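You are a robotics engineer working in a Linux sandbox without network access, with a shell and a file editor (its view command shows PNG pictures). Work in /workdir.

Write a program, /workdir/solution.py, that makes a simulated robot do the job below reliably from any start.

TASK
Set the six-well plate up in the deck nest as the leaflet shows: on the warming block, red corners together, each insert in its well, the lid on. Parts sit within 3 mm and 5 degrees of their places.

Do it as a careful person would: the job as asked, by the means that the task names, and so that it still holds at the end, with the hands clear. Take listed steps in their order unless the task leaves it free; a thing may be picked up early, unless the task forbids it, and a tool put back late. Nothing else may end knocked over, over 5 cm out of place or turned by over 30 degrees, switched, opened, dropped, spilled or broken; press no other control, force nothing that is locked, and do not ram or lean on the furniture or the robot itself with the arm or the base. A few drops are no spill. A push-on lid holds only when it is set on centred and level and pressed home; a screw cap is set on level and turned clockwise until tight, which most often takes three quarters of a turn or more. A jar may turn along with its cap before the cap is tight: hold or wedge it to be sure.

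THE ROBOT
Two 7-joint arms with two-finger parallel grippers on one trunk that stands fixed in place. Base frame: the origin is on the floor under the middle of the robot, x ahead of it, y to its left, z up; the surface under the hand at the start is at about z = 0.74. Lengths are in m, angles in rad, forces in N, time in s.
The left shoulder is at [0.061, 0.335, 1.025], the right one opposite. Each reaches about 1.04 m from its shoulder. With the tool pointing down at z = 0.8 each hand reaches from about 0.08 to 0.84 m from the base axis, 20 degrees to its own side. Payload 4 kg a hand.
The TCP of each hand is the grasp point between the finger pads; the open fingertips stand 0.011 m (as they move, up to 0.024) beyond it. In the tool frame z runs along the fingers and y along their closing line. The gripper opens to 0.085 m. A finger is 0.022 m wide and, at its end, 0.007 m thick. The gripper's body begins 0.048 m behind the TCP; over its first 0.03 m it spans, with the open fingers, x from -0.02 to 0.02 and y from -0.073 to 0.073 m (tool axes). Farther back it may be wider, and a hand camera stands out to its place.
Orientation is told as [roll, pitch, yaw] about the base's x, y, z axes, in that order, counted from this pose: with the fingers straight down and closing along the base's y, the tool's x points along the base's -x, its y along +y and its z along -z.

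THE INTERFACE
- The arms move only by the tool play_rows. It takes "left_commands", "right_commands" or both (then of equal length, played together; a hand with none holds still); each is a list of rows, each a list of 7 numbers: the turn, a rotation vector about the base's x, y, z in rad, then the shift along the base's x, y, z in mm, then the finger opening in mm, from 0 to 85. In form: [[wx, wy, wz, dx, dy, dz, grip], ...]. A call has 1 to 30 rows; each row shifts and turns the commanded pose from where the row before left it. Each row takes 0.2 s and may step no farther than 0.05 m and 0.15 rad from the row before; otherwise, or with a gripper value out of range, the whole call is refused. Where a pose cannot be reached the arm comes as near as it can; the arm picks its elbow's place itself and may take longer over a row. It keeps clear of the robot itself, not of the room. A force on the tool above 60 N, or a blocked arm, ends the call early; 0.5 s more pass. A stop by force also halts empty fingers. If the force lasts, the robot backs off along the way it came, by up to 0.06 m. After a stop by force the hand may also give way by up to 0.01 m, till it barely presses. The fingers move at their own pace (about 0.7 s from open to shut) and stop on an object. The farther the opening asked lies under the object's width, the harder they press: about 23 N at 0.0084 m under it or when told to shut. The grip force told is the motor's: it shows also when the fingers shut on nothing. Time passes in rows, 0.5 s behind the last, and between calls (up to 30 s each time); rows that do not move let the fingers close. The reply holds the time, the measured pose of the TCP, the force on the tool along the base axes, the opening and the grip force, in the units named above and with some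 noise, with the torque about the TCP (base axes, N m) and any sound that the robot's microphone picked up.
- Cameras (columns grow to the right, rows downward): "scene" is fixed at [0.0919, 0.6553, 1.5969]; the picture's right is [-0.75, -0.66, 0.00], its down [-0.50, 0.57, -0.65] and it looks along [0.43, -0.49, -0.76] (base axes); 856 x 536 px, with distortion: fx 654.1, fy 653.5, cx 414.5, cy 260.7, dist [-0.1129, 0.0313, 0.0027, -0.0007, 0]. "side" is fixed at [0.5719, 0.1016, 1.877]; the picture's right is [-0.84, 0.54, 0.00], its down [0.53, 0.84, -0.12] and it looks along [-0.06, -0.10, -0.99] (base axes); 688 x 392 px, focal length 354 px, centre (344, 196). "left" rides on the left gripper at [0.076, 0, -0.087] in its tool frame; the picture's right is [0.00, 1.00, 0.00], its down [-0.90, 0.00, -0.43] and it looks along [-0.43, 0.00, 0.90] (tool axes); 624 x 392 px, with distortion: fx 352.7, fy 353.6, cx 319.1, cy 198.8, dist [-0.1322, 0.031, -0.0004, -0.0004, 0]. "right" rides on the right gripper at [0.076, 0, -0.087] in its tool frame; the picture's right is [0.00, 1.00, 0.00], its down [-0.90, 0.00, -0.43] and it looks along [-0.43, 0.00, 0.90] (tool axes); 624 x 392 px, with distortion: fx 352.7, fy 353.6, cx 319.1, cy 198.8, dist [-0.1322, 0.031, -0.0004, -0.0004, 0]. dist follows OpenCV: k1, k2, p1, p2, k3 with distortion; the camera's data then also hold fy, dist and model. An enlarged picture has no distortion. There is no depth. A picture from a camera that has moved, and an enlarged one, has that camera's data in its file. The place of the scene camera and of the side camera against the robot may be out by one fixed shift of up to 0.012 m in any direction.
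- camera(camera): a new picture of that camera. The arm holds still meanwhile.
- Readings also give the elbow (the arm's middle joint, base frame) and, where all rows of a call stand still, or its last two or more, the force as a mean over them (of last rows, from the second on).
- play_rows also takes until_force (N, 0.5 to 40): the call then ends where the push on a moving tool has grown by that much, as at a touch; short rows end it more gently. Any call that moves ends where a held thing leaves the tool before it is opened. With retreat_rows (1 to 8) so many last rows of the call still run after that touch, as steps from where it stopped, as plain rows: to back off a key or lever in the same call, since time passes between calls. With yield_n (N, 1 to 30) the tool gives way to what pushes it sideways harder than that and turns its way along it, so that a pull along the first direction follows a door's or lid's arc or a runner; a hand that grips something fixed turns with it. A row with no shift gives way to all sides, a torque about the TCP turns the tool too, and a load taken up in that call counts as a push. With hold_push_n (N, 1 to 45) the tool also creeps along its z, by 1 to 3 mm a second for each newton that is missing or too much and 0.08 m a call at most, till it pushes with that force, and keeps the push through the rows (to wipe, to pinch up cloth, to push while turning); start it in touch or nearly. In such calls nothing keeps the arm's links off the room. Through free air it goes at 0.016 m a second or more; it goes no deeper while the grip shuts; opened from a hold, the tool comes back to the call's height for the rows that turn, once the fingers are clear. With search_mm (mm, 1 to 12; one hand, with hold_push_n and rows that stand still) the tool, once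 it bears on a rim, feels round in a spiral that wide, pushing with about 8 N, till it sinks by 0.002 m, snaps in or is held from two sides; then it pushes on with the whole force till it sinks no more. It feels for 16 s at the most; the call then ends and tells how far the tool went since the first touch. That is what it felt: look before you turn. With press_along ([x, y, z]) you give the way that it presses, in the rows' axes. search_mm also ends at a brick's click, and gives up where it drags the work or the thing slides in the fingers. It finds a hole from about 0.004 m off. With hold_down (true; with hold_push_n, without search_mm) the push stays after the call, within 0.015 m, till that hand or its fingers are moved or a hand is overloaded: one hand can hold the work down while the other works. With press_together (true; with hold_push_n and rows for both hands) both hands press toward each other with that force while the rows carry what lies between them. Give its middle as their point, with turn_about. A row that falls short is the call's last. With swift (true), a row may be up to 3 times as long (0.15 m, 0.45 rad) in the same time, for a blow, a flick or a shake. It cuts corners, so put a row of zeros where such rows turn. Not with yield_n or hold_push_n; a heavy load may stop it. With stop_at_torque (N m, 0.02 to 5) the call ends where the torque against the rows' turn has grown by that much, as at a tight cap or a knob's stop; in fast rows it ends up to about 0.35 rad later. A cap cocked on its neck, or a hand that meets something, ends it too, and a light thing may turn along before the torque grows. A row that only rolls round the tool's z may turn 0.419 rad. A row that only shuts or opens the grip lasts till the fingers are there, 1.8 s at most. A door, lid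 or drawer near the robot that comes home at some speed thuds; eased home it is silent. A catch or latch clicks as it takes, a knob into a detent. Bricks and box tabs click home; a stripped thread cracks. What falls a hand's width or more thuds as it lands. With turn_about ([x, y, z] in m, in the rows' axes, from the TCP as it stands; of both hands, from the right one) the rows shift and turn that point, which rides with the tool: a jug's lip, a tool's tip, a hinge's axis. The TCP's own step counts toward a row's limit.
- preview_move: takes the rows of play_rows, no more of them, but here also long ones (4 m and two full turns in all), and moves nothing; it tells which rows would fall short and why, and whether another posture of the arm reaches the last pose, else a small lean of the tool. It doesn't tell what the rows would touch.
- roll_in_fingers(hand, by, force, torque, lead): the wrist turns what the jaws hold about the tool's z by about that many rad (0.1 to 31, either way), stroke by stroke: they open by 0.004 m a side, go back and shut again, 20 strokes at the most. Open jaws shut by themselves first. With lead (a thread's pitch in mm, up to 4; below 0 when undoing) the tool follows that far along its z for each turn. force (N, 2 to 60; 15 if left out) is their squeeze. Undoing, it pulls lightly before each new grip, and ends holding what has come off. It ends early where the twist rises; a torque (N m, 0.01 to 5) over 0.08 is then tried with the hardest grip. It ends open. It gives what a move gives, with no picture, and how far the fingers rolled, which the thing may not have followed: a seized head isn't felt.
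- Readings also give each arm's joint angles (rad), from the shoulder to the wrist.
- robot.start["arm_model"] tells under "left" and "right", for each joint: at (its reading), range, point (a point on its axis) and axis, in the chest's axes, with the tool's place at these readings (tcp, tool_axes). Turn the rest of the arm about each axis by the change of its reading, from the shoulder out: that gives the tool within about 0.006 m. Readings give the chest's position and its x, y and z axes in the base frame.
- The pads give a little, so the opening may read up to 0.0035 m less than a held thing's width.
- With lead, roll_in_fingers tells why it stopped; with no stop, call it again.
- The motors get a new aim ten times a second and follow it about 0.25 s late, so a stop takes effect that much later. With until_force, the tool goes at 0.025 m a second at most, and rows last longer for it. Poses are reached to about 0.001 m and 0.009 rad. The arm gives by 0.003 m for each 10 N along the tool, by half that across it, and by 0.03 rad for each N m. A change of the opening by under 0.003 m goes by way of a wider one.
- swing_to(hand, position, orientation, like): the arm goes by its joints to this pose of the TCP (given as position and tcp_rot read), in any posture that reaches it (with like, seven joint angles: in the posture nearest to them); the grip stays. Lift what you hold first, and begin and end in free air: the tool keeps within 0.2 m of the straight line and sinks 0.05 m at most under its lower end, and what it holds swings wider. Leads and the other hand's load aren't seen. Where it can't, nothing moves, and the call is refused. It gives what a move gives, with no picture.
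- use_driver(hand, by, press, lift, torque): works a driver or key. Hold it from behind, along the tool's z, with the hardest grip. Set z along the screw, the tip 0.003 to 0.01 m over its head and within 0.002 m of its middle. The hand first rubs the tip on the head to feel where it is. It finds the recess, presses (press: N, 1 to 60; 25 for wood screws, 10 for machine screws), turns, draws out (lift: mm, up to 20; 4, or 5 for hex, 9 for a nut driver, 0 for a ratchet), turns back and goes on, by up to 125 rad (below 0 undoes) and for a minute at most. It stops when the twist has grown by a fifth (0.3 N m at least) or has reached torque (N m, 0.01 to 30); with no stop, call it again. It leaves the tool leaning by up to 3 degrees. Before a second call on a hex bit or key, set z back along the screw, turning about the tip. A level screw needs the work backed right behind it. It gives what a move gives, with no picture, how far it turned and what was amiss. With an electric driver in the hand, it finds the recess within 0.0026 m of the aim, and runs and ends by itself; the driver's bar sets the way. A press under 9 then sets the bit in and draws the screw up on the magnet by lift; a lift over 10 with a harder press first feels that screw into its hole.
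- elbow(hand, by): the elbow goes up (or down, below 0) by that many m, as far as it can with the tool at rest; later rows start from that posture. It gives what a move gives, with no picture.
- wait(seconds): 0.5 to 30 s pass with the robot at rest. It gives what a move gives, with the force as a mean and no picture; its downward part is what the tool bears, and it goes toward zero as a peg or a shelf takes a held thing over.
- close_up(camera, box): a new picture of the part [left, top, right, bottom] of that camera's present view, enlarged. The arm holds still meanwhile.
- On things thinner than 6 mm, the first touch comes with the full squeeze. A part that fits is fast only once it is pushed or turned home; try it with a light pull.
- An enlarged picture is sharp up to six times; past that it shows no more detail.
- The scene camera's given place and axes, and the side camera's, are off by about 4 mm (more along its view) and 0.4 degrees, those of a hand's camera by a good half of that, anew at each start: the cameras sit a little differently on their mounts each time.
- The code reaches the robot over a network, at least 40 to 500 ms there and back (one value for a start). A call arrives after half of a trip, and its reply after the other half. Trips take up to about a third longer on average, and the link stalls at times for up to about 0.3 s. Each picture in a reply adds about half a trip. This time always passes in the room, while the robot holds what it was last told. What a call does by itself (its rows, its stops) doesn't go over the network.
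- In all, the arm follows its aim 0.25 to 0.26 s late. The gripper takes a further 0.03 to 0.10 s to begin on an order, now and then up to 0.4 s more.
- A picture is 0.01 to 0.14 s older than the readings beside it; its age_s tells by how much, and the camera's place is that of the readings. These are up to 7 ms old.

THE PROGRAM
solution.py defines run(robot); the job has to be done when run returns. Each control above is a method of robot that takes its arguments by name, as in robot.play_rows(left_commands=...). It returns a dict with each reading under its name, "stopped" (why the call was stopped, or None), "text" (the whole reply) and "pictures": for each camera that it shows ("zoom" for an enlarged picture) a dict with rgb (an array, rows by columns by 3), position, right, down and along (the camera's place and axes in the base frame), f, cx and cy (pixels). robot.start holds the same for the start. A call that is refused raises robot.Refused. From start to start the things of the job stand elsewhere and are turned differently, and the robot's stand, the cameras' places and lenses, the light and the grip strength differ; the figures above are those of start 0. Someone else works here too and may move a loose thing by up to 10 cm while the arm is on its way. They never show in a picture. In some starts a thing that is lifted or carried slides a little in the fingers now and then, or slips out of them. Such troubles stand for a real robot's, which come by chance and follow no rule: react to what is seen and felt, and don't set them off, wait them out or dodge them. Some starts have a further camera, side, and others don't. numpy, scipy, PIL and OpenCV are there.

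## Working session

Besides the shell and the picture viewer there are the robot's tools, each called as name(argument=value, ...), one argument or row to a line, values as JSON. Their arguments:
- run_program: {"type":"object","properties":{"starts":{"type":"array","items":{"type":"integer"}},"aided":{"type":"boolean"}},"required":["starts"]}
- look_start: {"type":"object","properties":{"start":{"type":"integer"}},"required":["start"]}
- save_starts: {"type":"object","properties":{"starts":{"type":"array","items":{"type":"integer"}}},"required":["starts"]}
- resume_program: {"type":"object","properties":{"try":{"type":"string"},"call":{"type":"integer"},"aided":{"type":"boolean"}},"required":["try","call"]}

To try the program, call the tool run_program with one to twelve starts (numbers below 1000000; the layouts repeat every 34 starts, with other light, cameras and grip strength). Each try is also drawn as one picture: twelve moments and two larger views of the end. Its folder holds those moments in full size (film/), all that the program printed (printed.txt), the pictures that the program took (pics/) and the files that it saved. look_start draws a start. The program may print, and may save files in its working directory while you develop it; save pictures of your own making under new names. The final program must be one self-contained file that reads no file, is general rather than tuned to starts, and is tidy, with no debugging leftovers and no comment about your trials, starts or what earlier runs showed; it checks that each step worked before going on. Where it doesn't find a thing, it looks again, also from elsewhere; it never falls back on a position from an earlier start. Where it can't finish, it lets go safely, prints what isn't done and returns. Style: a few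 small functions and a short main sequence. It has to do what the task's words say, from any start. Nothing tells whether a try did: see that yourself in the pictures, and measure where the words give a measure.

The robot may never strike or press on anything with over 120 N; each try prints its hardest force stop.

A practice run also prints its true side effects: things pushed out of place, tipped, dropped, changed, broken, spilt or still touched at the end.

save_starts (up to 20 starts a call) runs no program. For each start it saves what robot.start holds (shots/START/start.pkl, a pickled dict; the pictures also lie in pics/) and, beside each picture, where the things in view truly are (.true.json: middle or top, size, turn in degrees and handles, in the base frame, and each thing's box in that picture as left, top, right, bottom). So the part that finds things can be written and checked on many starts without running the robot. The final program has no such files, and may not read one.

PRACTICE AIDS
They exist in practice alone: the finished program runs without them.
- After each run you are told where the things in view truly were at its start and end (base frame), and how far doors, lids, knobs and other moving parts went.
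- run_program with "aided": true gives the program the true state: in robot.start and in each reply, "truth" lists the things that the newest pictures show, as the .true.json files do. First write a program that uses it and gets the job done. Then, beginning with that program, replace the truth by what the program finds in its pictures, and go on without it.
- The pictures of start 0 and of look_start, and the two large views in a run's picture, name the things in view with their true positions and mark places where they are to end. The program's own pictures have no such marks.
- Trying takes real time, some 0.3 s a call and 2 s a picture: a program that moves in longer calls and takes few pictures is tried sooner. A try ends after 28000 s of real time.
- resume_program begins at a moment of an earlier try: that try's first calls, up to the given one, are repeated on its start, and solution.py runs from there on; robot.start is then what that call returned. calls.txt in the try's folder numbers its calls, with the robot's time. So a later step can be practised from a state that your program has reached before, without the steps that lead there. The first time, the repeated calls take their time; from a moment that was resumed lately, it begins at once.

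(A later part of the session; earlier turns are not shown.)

```bash
cd /workdir; sed -n 420,800p dev/main.py
```

```text
def edge_map(views, grid):
    """Edge directions at the grid's points, as complex numbers of twice their angle."""
    total, count = np.zeros(grid.shape[:2], np.complex64), np.zeros(grid.shape[:2], np.float32)
    for view in views:
        rough = np.argwhere(view.shows(view.pixels(grid[::8, ::8]))) * 8
        if len(rough):
            part = tuple(slice(max(low - 8, 0), high + 8) for low, high in zip(rough.min(0), rough.max(0)))
            pixels = view.pixels(grid[part])
            shown = view.shows(pixels)
            along_x, along_y = np.gradient(view.sample(pixels), axis=(0, 1))
            slope = np.sum((along_x + 1j * along_y) ** 2, 2)
            total[part] += shown * slope / (np.abs(slope) + 5.0 ** 2)
            count[part] += shown
    return gaussian_filter(total / np.maximum(count, 1), 0.8)


def likely_frames(shape, views, area, rests, yaws, count):
    """Turns the shape's edges, as seen from above in each of the frames `rests`, and slides them over the area.
    Gives `count` places for each, the best first."""
    grid, found = grid_over(area), []
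    radius = max(np.hypot(*carry(rest, shape.points)[:, :2].T).max() for rest in rests)
    margin, (rows, columns) = int(radius / CELL) + 2, grid.shape[:2]
    layer = lru_cache(maxsize=None)(lambda level: np.pad(edge_map(views, grid + [0, 0, level * LAYER]), margin))
    for rest in rests:
        index = shape.seen_from(carry(inverse(rest), rest[:3, 3] + [0, 0, 0.4]))
        index = index[np.abs(shape.tangents[index] @ rest[2, :3]) < 0.9]
        index = index[::len(index) // 130 + 1]
        points, normals = carry(rest, shape.points[index]), shape.tangents[index] @ rest[:2, :3].T @ [1j, -1]
        layers = [layer(round(z / LAYER)) for z in points[:, 2]]
        scores = np.zeros((len(yaws), rows, columns), np.float32)
        for score, turn in zip(scores, np.exp(1j * np.array(yaws))):
            shifts = (points[:, :2] @ [1, 1j] * turn / CELL + margin * (1 + 1j)).round().tolist()
            for edges, shift, weight in zip(layers, shifts, (np.conj(normals * turn) ** 2 / len(index)).tolist()):
                i, j = int(shift.real), int(shift.imag)
                score += (edges[i:i + rows, j:j + columns] * weight).real
        best = scores.max(0)
        peaks = sorted(zip(*np.nonzero((best == maximum_filter(best, 11)) & (best > 0))), key=lambda peak: -best[peak])
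        found += [(best[i, j], pose(*grid[i, j], yaw=yaws[scores[:, i, j].argmax()]) @ rest) for i, j in peaks[:count]]
    return [frame for _, frame in sorted(found, key=lambda pair: -pair[0])]


def borne_out(kind, frames, views, *options):
    """Fits the part near each of these frames. Gives the scores and frames that the pictures bear out, the best
    first, each frame also turned end for end."""
    fitted = sorted((refine(kind, frame, views, *options) for frame in frames), key=lambda pair: -pair[0])
    return [(score, frame @ turn) for score, frame in fitted if score > GOOD for turn in END_FOR_END]


# ---------------------------------------------------------------- the arms

class Arm:
    def __init__(self, robot, side):
        self.robot, self.side, self.sign = robot, side, 1 if side == "left" else -1
        self.shoulder = np.array(robot.start["chest position"]) + [0.061, self.sign * 0.335, 0]
        self.home = np.array([0.44, self.sign * 0.49, 1.03, 0, 0, self.sign * 1.4])
        self.mount, self.opening = CAMERA_MOUNT, 85
        self.load = self.grip = self.held = None
        self.note(robot.start)

    def bearing(self, stance):
        return np.arctan2(stance[1] - self.shoulder[1], stance[0] - self.shoulder[0])

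    def stance_for(self, tool, last_joint=0.0):
        """The stance for a tool frame, with its yaw within half a turn of where the last joint reads that much."""
        yaw, roll, pitch = Rotation.from_matrix((tool @ FINGERS_DOWN)[:3, :3]).as_euler("zxy")
        near = self.bearing(tool[:3, 3]) + self.sign * (np.pi - last_joint)
        return np.r_[tool[:3, 3], roll, pitch, near + (yaw - near + np.pi) % (2 * np.pi) - np.pi]

    def twist(self, stance):
        return abs(stance[5] - self.bearing(stance) - self.sign * np.pi)

    def wrist(self, stance):
        return carry(tool_frame(stance), [0, 0, -WRIST_BACK]) - self.shoulder

    def bend(self, stance):
        """The angle between the forearm and the tool, with the elbow up."""
        wrist = self.wrist(stance)
        span = np.linalg.norm(wrist)
        dip = np.arccos((span ** 2 + FOREARM ** 2 - UPPER_ARM ** 2) / (2 * span * FOREARM)) - np.arcsin(wrist[2] / span)
        return np.arccos(np.r_[np.cos(dip) * unit(wrist[:2]), -np.sin(dip)] @ tool_frame(stance)[:3, 2])

    def reaches(self, stance):
        wrist = self.wrist(stance)
        near, far = wrist_range(wrist[2])
        return (near < np.hypot(*wrist[:2]) < far and self.sign * wrist[1] > -WRIST_ACROSS
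                and tilt_of(pose(*stance)) < MOST_LEAN and self.bend(stance) < WRIST_BEND and self.twist(stance) < 2.9)

    def within_reach(self, stance):
        """The stance moved in or out, and leaning less, as far as the arm needs that."""
        for share in (1, 0.8, 0.6, 0.4, 0.2, 0):
            near = stance * [1, 1, 1, share, share, 1]
            wrist = self.wrist(near)
            near[:2] += unit(wrist[:2]) * np.clip(np.hypot(*wrist[:2]), *wrist_range(wrist[2])) - wrist[:2]
            if self.bend(near) < WRIST_BEND:
                break
        return near

    def note(self, reply):
        position, turn, angles, gap = (reply[f"{self.side}_{name}"]
                                       for name in ("position", "tcp_rot", "joint angles", "finger_gap"))
        self.stance, self.gap = self.stance_for(pose(*position, *turn) @ FINGERS_DOWN, angles[6]), gap / MM
        self.flipped = abs(angles[0]) > 2.2 or angles[1] < -0.5
        if self.load and self.gap < self.grip.width - 6:
            lost, self.load = self.load, None
            lost.frame = tool_frame(self.stance) @ self.held
            raise Trouble(f"the {lost.name} slipped out of the fingers")

    def play(self, stances, **options):
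        """Goes through the stances, a row each. Tells whether the arm was stopped or fell short."""
        stances = np.array([self.stance, *stances])
        turns = Rotation.from_euler("zxy", stances[:, [5, 3, 4]])
        rows = np.c_[(turns[1:] * turns[:-1].inv()).as_rotvec(), np.diff(stances[:, :3], axis=0) / MM,
                     np.full(len(stances) - 1, self.opening)].tolist()
        for first in range(0, len(rows), 30):
            reply = self.robot.play_rows(**{f"{self.side}_commands": rows[first:first + 30]}, **options)
            self.note(reply)
            miss = np.abs(self.stance - stances[min(first + 30, len(rows))])
            if reply["stopped"] or miss[:3].max() > 0.01 or miss[3:].max() > 0.1:
                return True
        return False

    def move(self, *path, pace=1.0, **options):
        """Eases from stance to stance. Tells whether it was stopped."""
        stances = []
        for first, last in zip([self.stance, *path], path):
            way = last - first
            share = np.linspace(0, 1, int(max(np.linalg.norm(way[:3]) / 0.028, np.abs(way[3:]).sum() / 0.09) / pace) + 2)
            stances += list(first + (share * share * (3 - 2 * share))[1:, None] * way)
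        return self.play(stances, **options)

    def swing_home(self):
        """Goes home by the joints, so as to end with the shoulder ahead and the elbow up."""
        position, orientation = self.home.reshape(2, 3).tolist()
        posture = [-self.sign * 0.35, 0.3, 0, 1.55, 0, 1.3, 2.15]
        with suppress(self.robot.Refused):
            self.note(self.robot.swing_to(hand=self.side, position=position, orientation=orientation, like=posture))

    def line_up(self, goal):
        """Brings the load's foot, or the fingertips, right over their place at the goal."""
        foot = self.held[:3, 3] if self.load else [0, 0, 0.02]
        for play in np.linspace(0.4 * MM, 1.2 * MM, 10):
            turn = (goal - self.stance)[3:]
            turn[np.abs(turn) < 13 * play] = 0
            aim = self.stance + np.r_[0, 0, 0, turn]
            aim[:2] += (carry(tool_frame(goal), foot) - carry(tool_frame(aim), foot))[:2]
            if not turn.any() and np.linalg.norm(aim - self.stance) < play:
                return
            self.move(aim, until_force=5)
        raise Trouble(f"the {self.side} arm does not come to rest on its aim")

    def sink(self, goal, height, step=4 * MM, force=2.5):
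        """Goes to that height over the goal, along the way into it, by such a step a row. Tells whether it touched
        something."""
        way = backed_off(goal, goal[2] + height - self.stance[2]) - goal
        stances = np.linspace(self.stance, self.stance + way, int(np.linalg.norm(way) / step) + 2)
        return self.play(stances[1:], until_force=force)

    def open(self, opening):
        self.opening = opening
        self.play([self.stance])

    def look(self):
        self.note(self.robot.wait(seconds=0.5))
        return View(self, self.robot.camera(camera=self.side)["pictures"][self.side])


# ---------------------------------------------------------------- the bench

class Bench:
    """What is known of the things on the table, and the ways between them."""

    def __init__(self, robot):
        self.arms = [Arm(robot, "left"), Arm(robot, "right")]
        self.table = 0.74
        self.views, self.boards = [], []
        self.dice, self.doubt = np.random.default_rng(0), 0.0
        self.nest = Thing("deck nest", NEST, "red", seated=True)
        block = Thing("warming block", BLOCK, None, self.nest, pose(z=DECK_TOP * MM))
        plate = Thing("plate", PLATE, "red", self.nest, pose(z=(DECK_TOP + BLOCK_TOP) * MM))
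        inserts = [Thing(f"{tint} insert", INSERT, tint, plate, pose(x * MM, y * MM, INSERT_FOOT * MM))
                   for wanted in ("blue", "yellow", "green") for (x, y), tint in zip(WELLS, WELL_TINTS) if tint == wanted]
        self.parts = [block, plate, *inserts, Thing("lid", LID, None, plate, pose(z=SKIRT_TOP * MM))]

    def nearest_arm(self, point):
        return min(self.arms, key=lambda arm: np.linalg.norm(arm.shoulder - point))

    def others(self, thing):
        return [other for other in [self.nest, *self.boards, *self.parts] if other is not thing and other.frame is not None]

    def gaps(self, points, but=None):
        """How near the points come to each known thing."""
        return np.array([0.03] + [other.kind.shape.distance(carry(inverse(other.frame), points))
                                  for other in self.others(but)])

    def room(self, arm, stance):
        """The least distance of the hand and its load from everything else."""
        points = hand_points(round(arm.grip.width if arm.load else arm.opening))
        if arm.load:
            points = np.r_[points, carry(arm.held, arm.load.kind.shape.points)]
        points = carry(tool_frame(stance), points)
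        return min(self.gaps(points, arm.load).min(), points[:, 2].min() - self.table)

    def route(self, arm, goal):
        """The lowest way to the goal that keeps clear of everything, if need be drawn back toward the robot."""
        start = arm.stance
        tightest = min(self.room(arm, start), self.room(arm, goal))
        wanted = min(0.02, 0.7 * tightest, tightest - MM)
        lifts = (-0.1, -0.06, -0.03) * bool(arm.load) + (0, 0.025, 0.05, 0.09, 0.15)
        for lift, front in sorted(itertools.product(lifts, (1.0, 0.65, 0.5)), key=lambda way: way[0] - 0.4 * way[1]):
            top = max(start[2], goal[2]) + lift
            over = [np.r_[min(end[0], front), end[1], max(end[2], top), end[3:]] for end in (start, goal)]
            path = [start, *map(arm.within_reach, over), goal]
            stances = (stance for first, last in zip(path, path[1:]) for stance in np.linspace(
                first, last, int(np.abs((last - first) * [70, 70, 70, 8, 8, 8]).max()) + 2))
            if all(self.room(arm, stance) >= wanted for stance in stances):
                return [last for first, last in zip(path, path[1:]) if np.abs(last - first).max() > 0.5 * MM]
        raise Trouble(f"the {arm.side} arm has no clear way")

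    def park(self, arm):
        if np.abs(arm.stance - arm.home)[:3].max() > 0.03:
            arm.move(*self.route(arm, arm.home))
        if arm.flipped and arm.stance[2] > self.table + 0.2:
            arm.swing_home()

    def travel(self, arm, goal):
        for other in self.arms:
            if other is not arm or arm.flipped:
                self.park(other)
        if arm.move(*self.route(arm, goal), pace=0.7 if arm.load else 1.0):
            raise Trouble(f"the {arm.side} arm was stopped on its way")

    def look_from(self, arm, stances):
        """The views from those of the stances that the arm gets to."""
        views = []
        for stance in (stance for stance in stances if stance is not None):
            with suppress(Trouble):
                self.travel(arm, stance)
                views.append(arm.look())
        return views

    def vantage(self, arm, point, distance, yaw, lean=0.0, aside=0.0):
        """The stance, leaning outward about that much, that shows the point above the fingers, if there is one."""
        outward = unit((point - arm.shoulder)[:2])
        for lean in lean + np.array(sorted(np.arange(-0.5, 0.8, 0.05), key=abs)):
            tool = pose(yaw=yaw) @ FINGERS_DOWN
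            tool[:3, :3] = Rotation.from_rotvec([outward[1] * lean, -outward[0] * lean, 0]).as_matrix() @ tool[:3, :3]
            tool[:3, 3] = point - carry(tool @ CAMERA_MOUNT, unit(np.array([aside, -0.2, 1])) * distance)
            stance = arm.stance_for(tool)
            if arm.reaches(stance) and self.room(arm, stance) > 0.015:
                return stance
        return None


# ---------------------------------------------------------------- finding things

WHOLE_TABLE = ((0.2, 1.05), (-0.62, 0.62))
HEIGHTS = np.arange(0, 0.095, 0.01)
SURVEYS = [[(0.42, 0.22, 1.09, 0, 0.17, 0.15), (0.59, 0.22, 1.07, 0, 0.15, 0.15), (0.60, 0.22, 1.07, 0, -0.25, 0.15)],
           [(0.55, 0.05, 1.07, 0, 0.05, 0.15), (0.62, 0.03, 1.06, 0, -0.3, 0.1), (0.58, 0.36, 1.08, 0, 0, 1.57),
            (0.45, 0.30, 1.08, -0.3, 0, 1.57)]]
CALIBRATION = [(0.30, 0.2, 0.35, 0.3), (0.22, 0.2, 0, -0.25), (0.19, 1.57, 0, 0), (0.32, 1.57, 0.4, -0.3),
               (0.25, 3.14, 0, 0.25), (0.19, 4.71, 0, 0)]


def survey(bench, stances):
    return [view for arm in bench.arms for view in bench.look_from(arm, np.array(stances) * ([1, arm.sign] * 3))]


def may_be(bench, thing, frame, views):
    """Whether the part's marks show in that frame, and no other thing takes the place up."""
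    shape = thing.kind.shape
    for other in bench.others(thing):
        if other.kind is thing.kind and np.linalg.norm((other.frame - frame)[:3] @ [*shape.middle, 1]) < 0.018:
            return False
        nested = other.seated and other.kind in (PLATE, INSERT) and thing.kind in (INSERT, LID)
        overlap = -other.kind.shape.distance(carry(inverse(other.frame) @ frame, shape.points))
        if overlap > 5 * MM and not nested and not other.lost:
            return False
    return has_tint(thing, frame, views)


def identify(bench, things):
    """Gives each of these like things a frame upright on the table that the pictures so far bear out."""
    kind = things[0].kind
    yaws = np.arange(0, min(np.pi, 2 * np.pi / kind.turns), 0.09)
    guesses = likely_frames(kind.shape, bench.views, WHOLE_TABLE, [pose(z=bench.table)], yaws, 18 if kind is INSERT else 6)
    for (_, frame), thing in itertools.product(borne_out(kind, guesses, bench.views), things):
        if thing.frame is None and may_be(bench, thing, frame, bench.views):
            thing.frame = frame


def find_boards(bench):
    bench.boards = []
    yaws = np.arange(-0.25, 0.26, 0.03) - np.pi / 2
    guesses = likely_frames(LEAFLET.shape, bench.views, ((0.6, 1.05), (-0.9, 0.6)), [pose(z=bench.table)], yaws, 8)
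    for _, frame in borne_out(LEAFLET, guesses, bench.views)[::2]:
        if all(abs(board.frame[1, 3] - frame[1, 3]) > 0.42 for board in bench.boards):
            bench.boards.append(Thing("leaflet", LEAFLET, frame=frame))


def find_nest(bench):
    for stances in SURVEYS:
        bench.views += survey(bench, stances)
        identify(bench, [bench.nest])
        if bench.nest.frame is not None:
            return find_boards(bench)
    raise Trouble("the deck nest is not to be seen")


def touch_deck(bench):
    """Takes the table's height from a light touch on the nest's deck."""
    height = (DECK_TOP + fingertip(20)) * MM
    arm = bench.nearest_arm(bench.nest.frame[:3, 3])
    goal = arm.stance_for(bench.nest.frame @ pose(z=height) @ FINGERS_DOWN)
    arm.opening = 20
    bench.travel(arm, raised(goal, 0.025))
    if not arm.sink(goal, -0.02, 1.2 * MM):
        raise Trouble("the deck of the nest is not to be felt")
    bench.table = bench.nest.frame[2, 3] = arm.stance[2] - height
    arm.move(raised(goal, 0.06))
    arm.opening = 85


def calibrate(bench):
    """Works out the nest's place and both cameras' mounts together, from pictures all round the nest."""
    nest = bench.nest.frame
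    for arm, (distance, yaw, lean, aside) in itertools.product(bench.arms[::-1], CALIBRATION):
        stance = bench.vantage(arm, carry(nest, [0, 0, DECK_TOP * MM]), distance, arm.sign * yaw, lean, aside)
        bench.views += bench.look_from(arm, [stance])
    touch_deck(bench)

    def place(change, view):
        mount = pose(*change.reshape(3, 6)[bench.arms.index(view.arm)])
        return view.frame @ inverse(mount) @ inverse(view.frame) @ nest @ pose(*change[12:])

    slack = ([3 * MM] * 3 + [0.007] * 3) * 2 + [0.01, 0.01, 0.02 * MM, 1e-4, 1e-4, 0.05]
    score, change = fit(NEST.shape, bench.views, place, slack, (12, 8, 5, 3, 2, 1.5, 1.5))
    if score < GOOD:
        raise Trouble("the hand cameras do not agree on the nest")
    bench.nest.frame = nest @ pose(*change[12:])
    for arm, mount in zip(bench.arms, change.reshape(3, 6)):
        arm.mount = arm.mount @ pose(*mount)


def find_parts(bench):
    for kind in (PLATE, INSERT, BLOCK, LID):
        missing = [thing for thing in bench.parts if thing.kind is kind and thing.frame is None]
        if missing:
            identify(bench, missing)


def look_at(bench, point, distance, yaws):
    arm = bench.nearest_arm(point)
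    return bench.look_from(arm, [bench.vantage(arm, point, distance, arm.sign * yaw) for yaw in yaws])


def tumbled(frame):
    """An insert with its middle where that frame has it, pointing in all directions."""
    middle = INSERT.shape.middle
    return [pose(*carry(frame, middle), pitch=tilt, yaw=yaw) @ pose(*-middle) for tilt in np.linspace(0, np.pi, 9)
            for yaw in np.arange(0, 2 * np.pi, 0.4 / max(np.sin(tilt), 0.01))]


def search(bench, thing, views, area, attitudes, heights):
    """The best score and frame in the pictures for a part in such attitudes and at such heights above the table."""
    kind = thing.kind
    rests = [pose(z=bench.table + height) @ kind.shape.leaning(*attitude) for attitude in attitudes for height in heights]
    guesses = likely_frames(kind.shape, views, area, rests, np.arange(0, 2 * np.pi, 0.4 if kind is INSERT else 0.11), 12)
    guesses = list(itertools.islice((frame for frame in guesses if any(
        may_be(bench, thing, frame @ turn, views) for turn in END_FOR_END)), 20))
    if guesses and kind is INSERT:
        guesses += tumbled(guesses[0])
    fitted = borne_out(kind, guesses, views, FALLEN, (9, 6, 4, 2.5, 1.5, 1.5))
    return next(((score, frame) for score, frame in fitted if may_be(bench, thing, frame, views)), (0.0, None))


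def around(point, reach):
    return point[:2, None] + [-reach, reach]
```

```bash
cd /workdir; sed -n 800,1200p dev/main.py
```

```text
def note_moved(bench, views):
    """Marks as lost the loose parts that these pictures show to be gone from their places."""
    for thing in bench.parts:
        if thing.frame is not None and not thing.seated and showing(thing.kind, thing.frame, views):
            thing.lost |= measure(thing, thing.frame, views) is None


def glimpses(bench, thing, last):
    """Where a lost part seems to be: round its last frame, then anywhere; on the table, then on other things."""
    attitudes = thing.kind.attitudes
    for stances in [None] * (last is not None) + SURVEYS:
        if stances:
            views, area, near = survey(bench, stances), WHOLE_TABLE, around(bench.nest.frame[:3, 3], 0.15)
        else:
            views = look_at(bench, np.r_[last[:2, 3], bench.table], 0.38, (1.9, 0.3, 3.4))
            area, near = around(last[:3, 3], 0.22), around(last[:3, 3], 0.15)
        note_moved(bench, views)
        yield search(bench, thing, views, area, attitudes if thing.kind is INSERT else attitudes[:1], [0])[1]
        yield search(bench, thing, views, near, attitudes, HEIGHTS)[1]


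def find(bench, thing):
    """Finds a part however it has come to rest. It takes a closer look at each glimpse till one is convincing."""
    last, thing.frame, thing.lost = thing.frame, None, False
    best = LIKELY, None, []
    for guess in (guess for guess in glimpses(bench, thing, last) if guess is not None):
        middle = carry(guess, thing.kind.shape.middle)
        views = look_at(bench, middle, 0.25, (3.4, 1.9, 0.3))
        found = search(bench, thing, views, around(middle, 0.035), thing.kind.attitudes, HEIGHTS)
        best = max(best, (*found, views), key=lambda entry: entry[0])
        if best[0] > SURE:
            break
    _, frame, views = best
    if frame is None:
        bench.doubt += 0.35
        raise Trouble(f"the {thing.name} is not to be seen")
    if tilt_of(frame) < 0.045:
        frame = refine(thing.kind, pose(*frame[:3, 3], yaw=np.arctan2(frame[1, 0], frame[0, 0])), views, LEVEL)[1]
    thing.frame = frame
    if thing.base.seated and mismatch(thing, frame, thing.seat) < 3 * MM:
        confirm(thing, views)


def measure(thing, frame, views):
    """The part's frame if the pictures show it near that one, else None."""
    seeds = [pose(x * MM, y * MM) @ frame for x, y in ((0, 0), (2, 0), (-2, 0), (0, 2), (0, -2))]
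    score, frame = max((refine(thing.kind, seed, views) for seed in seeds), key=lambda pair: pair[0])
    return frame if score > GOOD and has_tint(thing, frame, views) else None


def riding_edges(views):
    """The edges that keep their place in two pictures from a moving hand, as complex numbers of twice their angle."""
    maps = []
    for view in views:
        down, across = np.gradient(view.rgb, axis=(0, 1))
        slope = np.sum((across + 1j * down) ** 2, 2)
        maps.append(gaussian_filter(slope / (np.abs(slope) + 2.0 ** 2), 1.0) * view.free)
    first, second = maps
    return second * np.clip((first / (second + 1e-9)).real, 0, 1)


def best_slide(view, edges, shape, held, slides):
    """Tries every slide (x, z, swing) of a part between the pads on the edges. Small ones are the likelier."""
    xs, zs, swings = slides
    shifts = np.array(list(itertools.product(xs, [0], zs)))
    best = -np.inf, None
    for swing in swings:
        local = inverse(view.arm.mount) @ swung(held, 0, 0, swing)
        index = shape.seen_from(inverse(local)[:3, 3])
        index = index[view.shows(view.project(carry(local, shape.points[index])))]
        points = carry(local, shape.points[index])
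        along = view.project(points + 1e-4 * shape.tangents[index] @ local[:3, :3].T) - view.project(points)
        pixels = view.project(points + (shifts @ view.arm.mount[:3, :3])[:, None]).round().astype(int)
        column, row = np.moveaxis(np.clip(pixels, 0, np.array(edges.shape[::-1]) - 1), -1, 0)
        scores = (edges[row, column] * (unit(along) @ [-1j, -1]) ** 2).real.sum(1) / max(len(index), 40)
        scores -= 0.04 * np.minimum(np.sum((shifts / (2 * MM)) ** 2, 1), 1) + 0.09 * min((swing / 0.05) ** 2, 1)
        best = max(best, (scores.max(), (*shifts[scores.argmax(), ::2], swing)), key=lambda pair: pair[0])
    return best


def swung(held, x, z, swing):
    return pose(x, 0, z + 0.018, pitch=swing) @ pose(z=-0.018) @ held


def measure_load(bench, arm, hover):
    """Finds how the part now lies between the pads, as it may have slid and swung. Tells whether it still lies
    about as it did."""
    views = []
    for stance in (arm.within_reach(hover + [-0.012, arm.sign * 0.01, 0.02, 0, 0, 0]), hover):
        bench.travel(arm, stance)
        views.append(arm.look())
    edges, slide = riding_edges(views), (0, 4 * MM, 0)
    for steps, count in (((0.6 * MM, MM, 0.02), (20, 10, 25)), ((0.15 * MM, 0.25 * MM, 0.005), (6, 6, 6))):
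        slides = [middle + step * np.arange(-n, n + 1) for middle, step, n in zip(slide, steps, count)]
        score, slide = best_slide(views[-1], edges, arm.load.kind.shape, arm.held, slides)
    if score < 0.2:
        return False
    before, arm.held = arm.held, swung(arm.held, *slide)
    return mismatch(arm.load, before, arm.held) < 3 * MM


def mismatch(thing, first, second):
    """How far the part's edges lie apart between two frames, but for turns that leave it looking the same."""
    points = thing.kind.shape.points
    return min(np.linalg.norm(carry(first @ turn, points) - carry(second, points), axis=1).max()
               for turn in turns(thing.kind, 15 if thing.kind is INSERT else 1))


def turns(kind, finer=1):
    return [pose(yaw=yaw) for yaw in np.linspace(0, 2 * np.pi, kind.turns * finer, endpoint=False)]


# ---------------------------------------------------------------- planning

@dataclass
class Plan:
    cost: float
    arm: Arm = None
    grip: Grip = None
    stance: np.ndarray = None
    target: np.ndarray = None


def best_stance(bench, arm, thing, frame, hold, opening, yaw):
    """The cost and the stance for holding the part in that frame, with the tool at `hold` on it."""
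    best = np.inf, None
    for tool in (frame @ turn @ hold for turn in turns(thing.kind)):
        if tool[2, 2] > -np.cos(MOST_LEAN):
            continue
        stance = arm.stance_for(tool)
        if arm.reaches(stance) and arm.reaches(backed_off(stance, HOVER)):
            points = carry(tool, hand_points(opening))
            gaps = np.r_[bench.gaps(points, thing), min(points[:, 2].min() - bench.table - 2.5 * MM, 0.03)] / MM
            if gaps.min() > 0.5:
                cost = (np.sum(2 / (gaps[:-1] + 0.5) - 2 / 30.5) + 0.04 * abs(stance[5] - yaw) + 6 * abs(tool[2, 1])
                        + max(arm.twist(stance) - 2.2, 0) + 6 * max(np.pi - tilt_of(tool) - 0.61, 0)
                        + bench.doubt * bench.dice.random())
                best = min(best, (cost, stance), key=lambda pair: pair[0])
    return best


def plan_move(bench, thing, source, target, grips=None):
    """The best hand and grip to bring a part from one frame to another in one go."""
    best = Plan(np.inf)
    for grip, arm in itertools.product(sorted(grips or thing.kind.grips, key=lambda grip: grip.cost), bench.arms):
        if grip.cost < best.cost:
            taking, stance = best_stance(bench, arm, thing, source, grip.frame, grip.wide, arm.stance[5])
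            if grip.cost + taking < best.cost:
                leaving = best_stance(bench, arm, thing, target, grip.rest @ grip.frame, grip.loose, stance[5])[0]
                best = min(best, Plan(grip.cost + taking + leaving, arm, grip, stance, target), key=lambda plan: plan.cost)
    return best


def free_spots(bench, thing, source, arms):
    """Clear places on the table within reach of these arms, those at a handy distance and near the part's way first."""
    def detour(spot):
        strain = min(abs(np.hypot(*(spot[:3, 3] - arm.shoulder)[:2]) - 0.48) for arm in arms)
        return apart(spot, source) + apart(spot, thing.seat) + 5 * max(strain - 0.06, 0)

    yaw = np.arctan2(source[1, 0], source[0, 0])
    spots = [pose(x, y, bench.table, yaw=yaw) for x in np.arange(0.36, 0.7, 0.025) for y in np.arange(-0.28, 0.29, 0.025)]
    for spot in sorted(spots, key=detour):
        if (all(arm.reaches(arm.stance_for(pose(*spot[:2, 3], bench.table + 0.2, roll=np.pi))) for arm in arms)
                and bench.gaps(carry(spot, thing.kind.shape.points), thing).min() >= 0.03):
            yield spot


def plan_next(bench, thing):
    """Straight to the seat, or, where no good grip serves both ends, first to a place in between."""
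    direct = plan_move(bench, thing, thing.frame, thing.seat)
    if direct.grip and not direct.grip.cost:
        return direct
    arms = [bench.nearest_arm(frame[:3, 3]) for frame in (thing.frame, thing.seat)]
    for spot in itertools.islice(free_spots(bench, thing, thing.frame, arms), 0, 16, 3):
        first = plan_move(bench, thing, thing.frame, spot)
        if first.cost + plan_move(bench, thing, spot, thing.seat).cost + 0.5 < direct.cost:
            return first
    return direct


def plan_turnover(bench, thing):
    """The move that leaves a fallen insert nearest to upright on a clear part of the table."""
    spots = list(itertools.islice(free_spots(bench, thing, thing.frame, [bench.nearest_arm(thing.frame[:3, 3])]), 0, 40, 13))
    for grips, spot in itertools.product(TURNOVERS, spots):
        plan = plan_move(bench, thing, thing.frame, spot, grips)
        if plan.grip:
            return plan
    return Plan(np.inf)


# ---------------------------------------------------------------- handling

def pick(bench, thing, plan):
    arm, grip, expected = plan.arm, plan.grip, thing.frame
    arm.opening = grip.wide
    bench.travel(arm, backed_off(plan.stance, HOVER))
    frame = measure(thing, expected, [arm.look()])
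    if frame is None:
        raise Trouble(f"the {thing.name} is no longer where it was")
    thing.frame = frame
    goal = arm.stance_for(frame @ inverse(expected) @ tool_frame(plan.stance))
    arm.line_up(backed_off(goal, arm.stance[2] - goal[2]))
    if arm.sink(goal, 0) and arm.stance[2] > goal[2] + 2 * MM:
        raise Trouble(f"the fingers met something beside the {thing.name}")
    arm.open(0)
    if abs(arm.gap - grip.width) > 3.5:
        arm.open(grip.wide)
        raise Trouble(f"the fingers did not get the {thing.name}")
    x, _, z = (inverse(tool_frame(arm.stance)) @ tool_frame(goal))[:3, 3]
    arm.load, arm.grip, arm.held = thing, grip, pose(x, 0, z) @ inverse(grip.frame)
    arm.move(raised(arm.stance, LIFT), pace=0.3)


def aim(bench, arm, target):
    stance = best_stance(bench, arm, arm.load, target, inverse(arm.held), arm.grip.loose, arm.stance[5])[1]
    if stance is None:
        raise Trouble(f"the {arm.load.name} cannot be set down as it is held")
    return stance


NUDGES = [(0, 0), (0, 0), (0.7, 0), (-0.7, 0), (0, 0.7), (0, -0.7), (0.9, 0.9), (-0.9, -0.9), (0.9, -0.9), (-0.9, 0.9)]


def put(bench, arm, target):
    """Lowers the load by light touches, and lets go only once it stands at the target's height."""
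    for attempt, (x, y) in enumerate(NUDGES):
        if attempt % 3 == 0 and not any(measure_load(bench, arm, raised(aim(bench, arm, target), HOVER)) for _ in range(4)):
            raise Trouble(f"the {arm.load.name} is not to be made out in the fingers")
        goal = aim(bench, arm, pose(x * MM, y * MM) @ target)
        arm.move(raised(goal, ENTRY), until_force=2.5)
        arm.line_up(goal)
        for _ in range(3):
            if arm.sink(goal, -9 * MM, 0.8 * MM) and arm.stance[2] < goal[2] + (1.4 + 0.12 * attempt) * MM:
                return let_go(arm)
        arm.sink(goal, ENTRY, force=15)
    raise Trouble(f"the {arm.load.name} does not go home")


def let_go(arm):
    thing, arm.load = arm.load, None
    thing.frame = tool_frame(arm.stance) @ arm.held
    arm.open(arm.grip.loose)
    arm.move(raised(arm.stance, 0.012), pace=0.1)
    arm.move(raised(arm.stance, HOVER))


def confirm(thing, views):
    """Notes whether the pictures show the part lying level in its seat."""
    frame = measure(thing, thing.seat, views)
    thing.seated = (frame is not None and mismatch(thing, frame, thing.seat) < 3 * MM
                    and refine(thing.kind, frame, views)[0] > 0.8 * refine(thing.kind, frame, views, FREE)[0])
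    thing.lost = not thing.seated
    if thing.seated:
        thing.frame = frame


def inspect(bench, arm, thing):
    """Looks whether the part, and those like it that were placed before, sit in their seats; in doubt, twice."""
    arm.opening = 85
    placed = [other for other in bench.parts if other is thing or other.seated and other.kind is thing.kind]
    views = bench.look_from(arm, [arm.within_reach(raised(arm.stance, 0.04))])
    for other in placed:
        confirm(other, views)
        if not other.seated:
            confirm(other, look_at(bench, other.seat[:3, 3], 0.22, (0.3, 1.9, 3.4)))


def set_aside(bench, arm, *spots):
    """Sets the load down on a clear part of the table."""
    spots += (*itertools.islice(free_spots(bench, arm.load, tool_frame(arm.stance) @ arm.held, [arm]), 0, 40, 4),)
    for spot, hold in itertools.product(spots, (inverse(arm.held), arm.grip.frame)):
        stance = best_stance(bench, arm, arm.load, spot, arm.grip.rest @ hold, arm.grip.loose, arm.stance[5])[1]
        if stance is not None:
            bench.travel(arm, raised(stance, HOVER))
            arm.sink(stance, -0.015, 1.5 * MM)
            return let_go(arm)
    raise Trouble(f"there is no room to set the {arm.load.name} down")


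def recover(bench):
    """Lifts the hands and sets down whatever is held."""
    for arm in bench.arms:
        if arm.stance[2] < bench.table + 0.16:
            arm.move(raised(arm.stance, HOVER), pace=0.3)
        if arm.load:
            set_aside(bench, arm)
        arm.opening = 85


def advance(bench, thing):
    """One move of a part toward its seat."""
    if thing.frame is None or thing.lost:
        find(bench, thing)
        if thing.seated:
            return
        for other in bench.parts:
            if other.lost and other is not thing:
                find(bench, other)
    plan = plan_next(bench, thing) if tilt_of(thing.frame) < MOST_LEAN or thing.kind is not INSERT else Plan(np.inf)
    if not plan.grip and thing.kind is INSERT:
        plan = plan_turnover(bench, thing)
    thing.lost = True
    if not plan.grip:
        raise Trouble(f"no hand can get at the {thing.name}")
    pick(bench, thing, plan)
    if plan.grip not in thing.kind.grips:
        return set_aside(bench, plan.arm, plan.target)
    put(bench, plan.arm, plan.target)
    thing.lost = False
    if apart(plan.target, thing.seat) < MM:
        inspect(bench, plan.arm, thing)
    else:
        thing.frame = plan.target


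def assemble(bench):
    """Moves the parts in their order. The longer one takes, the more the choice of grips is varied."""
    for _ in range(50):
        thing = next((thing for thing in bench.parts if not thing.seated), None)
        if thing is None or bench.doubt > 1.5:
            return
        try:
            if bench.doubt:
                recover(bench)
            advance(bench, thing)
        except Trouble as trouble:
            print(f"Trying again: {trouble}.")
        bench.doubt = 0.0 if thing.seated else bench.doubt + 0.125


def withdraw(bench):
    """Leaves the hands empty and clear. A load that can go nowhere else is lowered where it is."""
    with suppress(Trouble):
        recover(bench)
    for arm in bench.arms:
        if arm.load:
            arm.sink(arm.stance, bench.table - arm.stance[2])
            let_go(arm)
        bench.park(arm)


def set_up(bench):
    for arm in bench.arms:
        arm.swing_home()
    find_nest(bench)
    calibrate(bench)
    find_parts(bench)
    assemble(bench)


def run(robot):
    bench = Bench(robot)
    for step in (set_up, withdraw):
        try:
            step(bench)
        except (Trouble, robot.Refused) as trouble:
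            print(f"Stopping: {trouble}.")
    undone = [thing.name for thing in bench.parts if not thing.seated]
    print("Not in place: " + ", ".join(undone) if undone else "The plate is set up.")
```

```bash
cd /workdir/dev; cat jr.py; python jr.py 023; python jr.py 025; cat case.py; cat reg.py
```

```text
import sys,glob; sys.path.insert(0,'/workdir/dev')
from wrap import *
np.set_printoptions(precision=2,linewidth=220)
first=True
for d in sorted(glob.glob(f'/workdir/runs/{sys.argv[1]}*')):
    f=open(d+'/rec.pkl','rb'); Q={'left':[],'right':[]}; short=0
    while True:
        try: name,kw,r=pickle.load(f)
        except EOFError: break
        if first and 'arm_model' in r: print(r['arm_model']['left']); first=False
        if 'left_joint angles' in r:
            for s in Q: Q[s].append(r[s+'_joint angles'])
    for s in Q:
        q=np.array(Q[s]); print(d.split('/')[-1],s[0],q.min(0),q.max(0),'q2<-.3:',(q[:,1]<-.3).sum(),len(q))
{'at': [0.08657, 0.2885, -0.50021, 1.40115, 0.13736, 1.4865, 2.5604], 'range': [[-3.05433, 3.05433], [-2.19911, 2.19911], [-3.05433, 3.05433], [0.03491, 2.53073], [-3.05433, 3.05433], [-2.04204, 2.04204], [-3.05433, 3.05433]], 'point': [[0.06, 0.33, -0.1284], [0.0605, 0.3354, 0.0], [0.1207, 0.3365, 0.2017], [0.1769, 0.326, 0.4042], [0.3471, 0.2068, 0.3875], [0.4353, 0.1487, 0.3786], [0.4352, 0.1486, 0.2112]], 'axis': [[0.0, 0.0, -1.0], [0.0864, 0.9963, 0.0], [0.2835, -0.0246, 0.9587], [0.5339, 0.8345, -0.1364], [0.8331, -0.5467, -0.0843], [0.5487, 0.836, 0.0], [-0.0001, 0.0, -1.0]], 'slides': [False, False, False, False, False, False, False], 'tcp': [0.4351, 0.1486, 0.0691], 'tool_axes': [[-1.0, -0.0005, 0.0001], [-0.0005, 1.0, 0.0], [-0.0001, 0.0, -1.0]]}
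023_start34 l [-0.46  0.21 -0.50  0.75 -0.70  0.47 -1.77] [0.90 1.00 0.73 2.16 0.32 1.83 2.68] q2<-.3: 0 290
023_start34 r [-0.34  0.26 -1.07  0.42 -0.62  0.55 -2.17] [0.94 1.23 0.69 2.06 0.51 1.83 2.82] q2<-.3: 0 290
023_start48 l [-0.60  0.26 -0.43  0.47 -0.55  0.54 -1.98] [0.81 1.26 0.62 1.89 0.37 1.83 2.69] q2<-.3: 0 318
023_start48 r [-0.77  0.27 -1.40  0.58 -0.73  0.53 -1.75] [0.86 1.20 0.88 2.02 0.51 1.81 2.81] q2<-.3: 0 318
023_start49 l [-0.51  0.18 -0.68  0.73 -0.53  0.21 -1.75] [0.84 1.14 0.64 2.37 0.33 1.84 2.68] q2<-.3: 0 280
023_start49 r [-0.51  0.26 -1.19  0.49 -0.73  0.44 -1.99] [1.09 1.08 0.92 2.29 0.54 1.83 2.80] q2<-.3: 0 280
023_start50 l [-0.46  0.25 -0.50  0.72 -0.50  0.36 -1.96] [0.98 1.00 0.61 2.16 0.35 1.83 2.69] q2<-.3: 0 249
023_start50 r [-0.14  0.27 -0.06  0.50 -0.76  0.25 -2.44] [1.00 1.23 1.31 2.44 0.05 1.83 2.81] q2<-.3: 0 249
023_start51 l [-0.58  0.26 -1.43  0.45 -0.57  0.48 -1.73] [0.87 1.26 0.66 1.99 0.47 1.87 2.69] q2<-.3: 0 319
023_start51 r [-0.36  0.26 -0.85  0.48 -0.59  0.79 -2.05] [0.87 1.25 0.63 1.61 0.21 1.81 2.81] q2<-.3: 0 319
023_start52 l [-0.57  0.22 -0.51  0.67 -0.58  0.45 -1.76] [0.87 1.18 0.69 2.05 0.32 1.83 2.75] q2<-.3: 0 252
023_start52 r [-0.55  0.26 -1.26  0.42 -0.64  0.56 -2.05] [0.84 1.24 0.71 1.94 0.36 1.83 2.81] q2<-.3: 0 252
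{'at': [0.12531, 0.59202, -0.54542, 1.26659, 0.30037, 1.36258, 2.48552], 'range': [[-3.05433, 3.05433], [-2.19911, 2.19911], [-3.05433, 3.05433], [0.03491, 2.53073], [-3.05433, 3.05433], [-2.04204, 2.04204], [-3.05433, 3.05433]], 'point': [[0.06, 0.33, -0.1284], [0.0607, 0.3353, 0.0], [0.178, 0.327, 0.1746], [0.291, 0.3072, 0.351], [0.4493, 0.1778, 0.3098], [0.5313, 0.1145, 0.2879], [0.5312, 0.1144, 0.1204]], 'axis': [[0.0, 0.0, -1.0], [0.125, 0.9922, 0.0], [0.5537, -0.0698, 0.8298], [0.5339, 0.7944, -0.2895], [0.7755, -0.5965, -0.2066], [0.6097, 0.7926, 0.0001], [0.0, 0.0, -1.0]], 'slides': [False, False, False, False, False, False, False], 'tcp': [0.5312, 0.1144, -0.0216], 'tool_axes': [[-1.0, -0.0004, 0.0], [-0.0004, 1.0, 0.0], [0.0, 0.0, -1.0]]}
025_start39 l [-1.18  0.26 -1.25  0.42 -0.56  0.54 -1.95] [0.80 1.29 0.59 1.88 0.92 1.85 2.68] q2<-.3: 0 510
025_start39 r [-0.56  0.24 -1.21  0.42 -1.25  0.38 -1.92] [1.56 1.42 1.51 1.96 0.56 1.82 2.89] q2<-.3: 0 510
025_start44 l [-1.22  0.18 -1.50  0.53 -0.54  0.33 -1.76] [0.83 1.21 0.63 2.39 1.04 1.97 2.83] q2<-.3: 0 612
025_start44 r [-0.75  0.19 -1.48  0.53 -0.67 -2.05 -3.06] [1.56 1.41 2.08 2.33 3.07 1.84 2.80] q2<-.3: 0 612
025_start46 l [-1.21  0.27 -1.49  0.48 -0.44  0.29 -2.09] [0.93 1.14 0.49 1.77 1.09 1.97 2.69] q2<-.3: 0 318
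025_start46 r [-0.44  0.21 -0.53  0.74 -0.75  0.60 -2.51] [1.03 0.99 1.19 1.85 0.41 1.84 2.80] q2<-.3: 0 318
from off import *
import re,pickle,os
def setup(run,n):
    """bench at call n: calibrated, seated parts from the log"""
    d=rundir(run); L=open(d+'/log.txt').read().splitlines()
    nc=int(re.search(r'\[(\d+) \d+\] calibrated','\n'.join(L)).group(1))
    fn=d+'/cal.pkl'
    rec=load(d+'/rec.pkl'); b=Bench(Fake(rec[0][2])); vs=[]
    cams=[k for k,(name,kw,r) in enumerate(rec[:n+1]) if name=='camera']
    keep=set(cams[-6:])|(set() if os.path.exists(fn) else {k for k in cams if k<=nc})
    for k,(name,kw,r) in enumerate(rec[:n+1]):
        if name=='camera':
            if k in keep:
                a=b.arms[kw['camera']=='right']; a.note(last); v=View(a,r['pictures'][a.side]); v.n=k; v.raw=r['pictures'][a.side]['rgb']; v.truth=r.get('truth'); vs.append(v)
        elif 'left_position' in r: last=r
    P=lambda s:[float(x) for x in re.findall(r'-?\d+\.\d+',s)]
    def F(s):
        x=P(s); return pose(x[0]*MM,x[1]*MM,x[2]*MM,yaw=np.radians(x[3]))
    if not os.path.exists(fn):
        l=[l for l in L if 'calibrated' in l][0]
        sc,nest,_=calib(b,[v for v in vs if v.n<=nc],F(l[l.index('('):])); pickle.dump((nest,[a.mount for a in b.arms]),open(fn,'wb'))
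    b.nest.frame,ms=pickle.load(open(fn,'rb')); b.table=b.nest.frame[2,3]
    for a,mm in zip(b.arms,ms): a.mount=mm
    l=[l for l in L if '] parts' in l][0]
    for p,s in zip(b.parts,re.findall(r'\([^)]*\)|None',l)): p.frame=None if s=='None' else F(s)
    seated=[0]*9
    for l in L:
        if int(l[1:].split()[0])>n: break
        if 'seated' in l: seated=eval(l[l.index('seated')+7:])
    for p,s in zip(b.parts,seated):
        if s: p.frame=p.seat; p.seated=True
    t=next(p for p in b.parts if not p.seated); t.frame=None
    b.views=vs
    return b,t,vs
def true_of(t,vs,near=None):
    T=[x for v in vs[-3:] for x in v.truth if t.name.split()[0] in x['name'] and t.name.split()[-1] in x['name']]
    return T
if __name__=='__main__':
    ims=[]
    for run,n,c in (('017_start36',371,(.507,-.078,.757)),('017_start39',260,(.679,.02,.822))):
        b,t,vs=setup(run,n); print(true_of(t,vs)[:2])
        for v in vs[-3:]:
            u=v.pixels(np.array(c)); ims.append(cv2.resize(cv2.getRectSubPix(v.raw,(110,110),tuple(u)),None,fx=4,fy=4,interpolation=cv2.INTER_CUBIC))
    mont(ims,3,'a.png')
# regression of the initial identification on recorded surveys
from off import *
import re
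for run in sys.argv[1:]:
    d=rundir(run); n=int(re.search(r'\[(\d+) \d+\] calibrated',open(d+'/log.txt').read()).group(1))
    b,vs,rec=views_of(run,n+1); t=time.time()
    b.views=vs[:6]; identify(b,[b.nest]); find_boards(b); b.views=vs
    sc,b.nest.frame,_=calib(b,vs,b.nest.frame); find_parts(b)
    T={}
    for v in vs[::-1]:
        for x in v.truth or []: T[(x['name'],round(x['centre'][0],2),round(x['centre'][1],2))]=x
    errs=[]
    for p in b.parts:
        if p.frame is None: errs.append(None); continue
        c=carry(p.frame,p.kind.shape.middle)
        errs.append(round(1000*min(np.linalg.norm(c-x['centre']) for x in T.values() if p.name.split()[0] in x['name']),1))
    print(run,round(sc,2),len(b.boards),errs,round(time.time()-t),flush=True)
```

```bash
cd /workdir/dev; cat wrap.py; cat solution_inj.py; ls ../runs | tail -40; ls ../runs/025_start44 | head -30
```

```text
import sys,pickle,time,traceback; sys.path.insert(0,'/workdir/dev')
import numpy as np
np.set_printoptions(precision=1,suppress=True,floatmode='fixed',linewidth=200)
class Rec:
    def __init__(s,robot):
        s.robot=robot; s.start=robot.start; s.Refused=robot.Refused; s.f=open('rec.pkl','wb'); s.n=0; s.last=robot.start; s.truth=None
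        pickle.dump(('start',{},{k:v for k,v in robot.start.items() if k!='pictures'}),s.f)
    def __getattr__(s,name):
        def call(**kw):
            r=getattr(s.robot,name)(**kw); s.n+=1
            if 'clock' in r and 'left_position' in r: s.last=r
            if name=='camera': s.truth=r.get('truth')
            pickle.dump((name,kw,r),s.f); s.f.flush(); return r
        return call
def load(fn):
    out=[]; f=open(fn,'rb')
    while True:
        try: out.append(pickle.load(f))
        except EOFError: return out
def fr(f):
    if f is None: return 'None'
    return f"({f[0,3]*1000:.1f},{f[1,3]*1000:.1f},{f[2,3]*1000:.1f} y{np.degrees(np.arctan2(f[1,0],f[0,0])):.1f} t{np.degrees(np.arccos(min(1,f[2,2]))):.1f})"
def st(q): return 'None' if q is None else str(np.r_[q[:3]*1000,np.degrees(q[3:])])
def instrument(m,r,fn='log.txt'):
    LOG=open(fn,'w'); t0=time.process_time()
    def say(*a): print(f'[{r.n} {time.process_time()-t0:.0f}]',*a,file=LOG,flush=True)
    def hook(o,name,after):
        f=getattr(o,name)
        def g(*a,**k):
            n=r.n; out=f(*a,**k); last['n0']=n; after(out,*a); return out
        setattr(o,name,g)
    def pr(*a): say('PRINT',*a); print(r.n,*a)
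    m.print=pr
    last={}
    def fitted(out,*a): last.setdefault('s',[]).append(out[0])
    def top(): s=last.pop('s',[0]); return round(max(s),2)
    def truth(t,F):
        T=[x for x in r.truth or [] if t.name.split()[0] in x['name'] and t.name.split()[-1] in x['name']]
        if not T or F is None: return ''
        c=m.carry(F,t.kind.shape.middle); x=min(T,key=lambda x:np.linalg.norm(x['centre']-c))
        return f"err{(c-x['centre'])*1000} t{x['tilt']}"
    hook(m,'fit',fitted)
    hook(m,'best_slide',lambda o,*a:last.update(slide=o))
    hook(m,'calibrate',lambda o,b:say('calibrated',top(),fr(b.nest.frame),[fr(x.frame) for x in b.boards]))
    hook(m,'find_parts',lambda o,b:(top(),say('parts',*[x.name[:3]+fr(x.frame) for x in b.parts])))
    hook(m,'note_moved',lambda o,b,v:(top(),say('  lost',[x.name for x in b.parts if x.lost])))
    hook(m.Arm,'swing_home',lambda o,a:say('  swing',a.side,st(a.stance),r.last[a.side+'_joint angles']))
    hook(m,'find',lambda o,b,t:(top(),say('found',t.name,fr(t.frame),truth(t,t.frame))))
    hook(m,'search',lambda o,b,t,v,a,att,h:say('  search',len(v),len(att),len(h),top(),round(o[0],2),fr(o[1]),truth(t,o[1])))
    def pl(p,b,t):
        if not p.grip: return say('PLAN',t.name,fr(t.frame),'none')
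        say('PLAN',t.name,fr(t.frame),p.arm.side,'cost',round(p.cost,2),round(p.grip.cost,2),p.grip.width,st(p.stance),'->',fr(p.target@p.grip.rest))
    hook(m,'plan_next',pl); hook(m,'plan_turnover',pl)
    hook(m,'let_go',lambda o,arm:say('  let go',st(arm.stance)))
    hook(m,'measure',lambda o,t,f,*a:say('  measure',t.name,top(),fr(o),'d',None if o is None else (o-f)[:3,3]*1000,truth(t,o)))
    def ml(o,b,arm,h):
        s,(x,z,p)=last['slide']
        say('  load',round(s,2),'shift',round(abs(x*1000)+abs(z*1000)+abs(p*40),1),np.array([x*1000,z*1000,np.degrees(p)]),'gap',round(arm.gap,1),truth(arm.load,m.tool_frame(arm.stance)@arm.held),fr(m.tool_frame(arm.stance)@arm.held)[-6:])
    hook(m,'measure_load',ml)
    hook(m.Arm,'line_up',lambda o,arm,goal:last.update(goal=goal,lined=r.n-last['n0']))
    def sk(o,arm,goal,h,step=0):
        if step or o: say('  sink',last.get('lined'),'touch' if o else 'there',st(arm.stance-goal),r.last[arm.side+'_wrist_force'],r.last[arm.side+'_wrist_torque'])
    hook(m.Arm,'sink',sk)
    hook(m,'inspect',lambda o,b,a,t:say('  seated',[int(x.seated) for x in b.parts]))
    return say

def inject(m,say,chance,first=0.0,limit=99):
    """dev only: opens the fingers at a random moment of a carry"""
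    dice=np.random.default_rng(); play=m.Arm.play; pick=m.pick; state={'armed':False,'done':set()}
    def p2(b,t,plan):
        pick(b,t,plan); state['armed']=t not in state['done'] and len(state['done'])<limit and dice.random()<chance.get(t.name.split()[-1],0)
    def play2(arm,S,**o):
        if state['armed'] and arm.load and not o and len(S)>6:
            state['armed']=False; state['done'].add(arm.load)
            R=np.diff(np.array([arm.stance,*S]),axis=0); d=np.cumsum(np.linalg.norm(R[:,:3],axis=1)); k=int(np.searchsorted(d,d[-1]*dice.uniform(first,1)))+1
            robot=arm.robot; wide=min(85,arm.grip.width+12); left=[min(k+2,len(S))]
            class Open:
                def play_rows(s,**kw):
                    rows=next(iter(kw.values()))
                    for r in rows:
                        left[0]-=1
                        if left[0]<2: r[6]=wide
                    return robot.play_rows(**kw)
            arm.robot=Open(); name=arm.load.name
            try: play(arm,S[:k+2]); play(arm,[arm.stance]*2)
            finally: arm.robot=robot; say('DROPPED',name,st(arm.stance))
            return play(arm,[arm.stance])
        return play(arm,S,**o)
    m.pick=p2; m.Arm.play=play2
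import sys; sys.path.insert(0,'/workdir/dev')
from wrap import *
import importlib, main as m
def run(robot):
    importlib.reload(m); r=Rec(robot); say=instrument(m,r); inject(m,say,{'insert':1}); m.run(r)
015_start18
015_start19
015_start20
015_start21
015_start22
015_start23
016_start20
016_start36
017_start20
017_start36
017_start39
018_start39
018_start41
018_start44
018_start46
019_start4
020_start12
020_start20
020_start4
020_start46
021_start35
021_start37
021_start40
022_start34
022_start38
022_start42
022_start43
022_start45
022_start47
023_start34
023_start48
023_start49
023_start50
023_start51
023_start52
024_start34
024_start49
025_start39
025_start44
025_start46
cal.pkl
calls.txt
film
film.png
log.txt
pics
printed.txt
rec.pkl
solution.py
```

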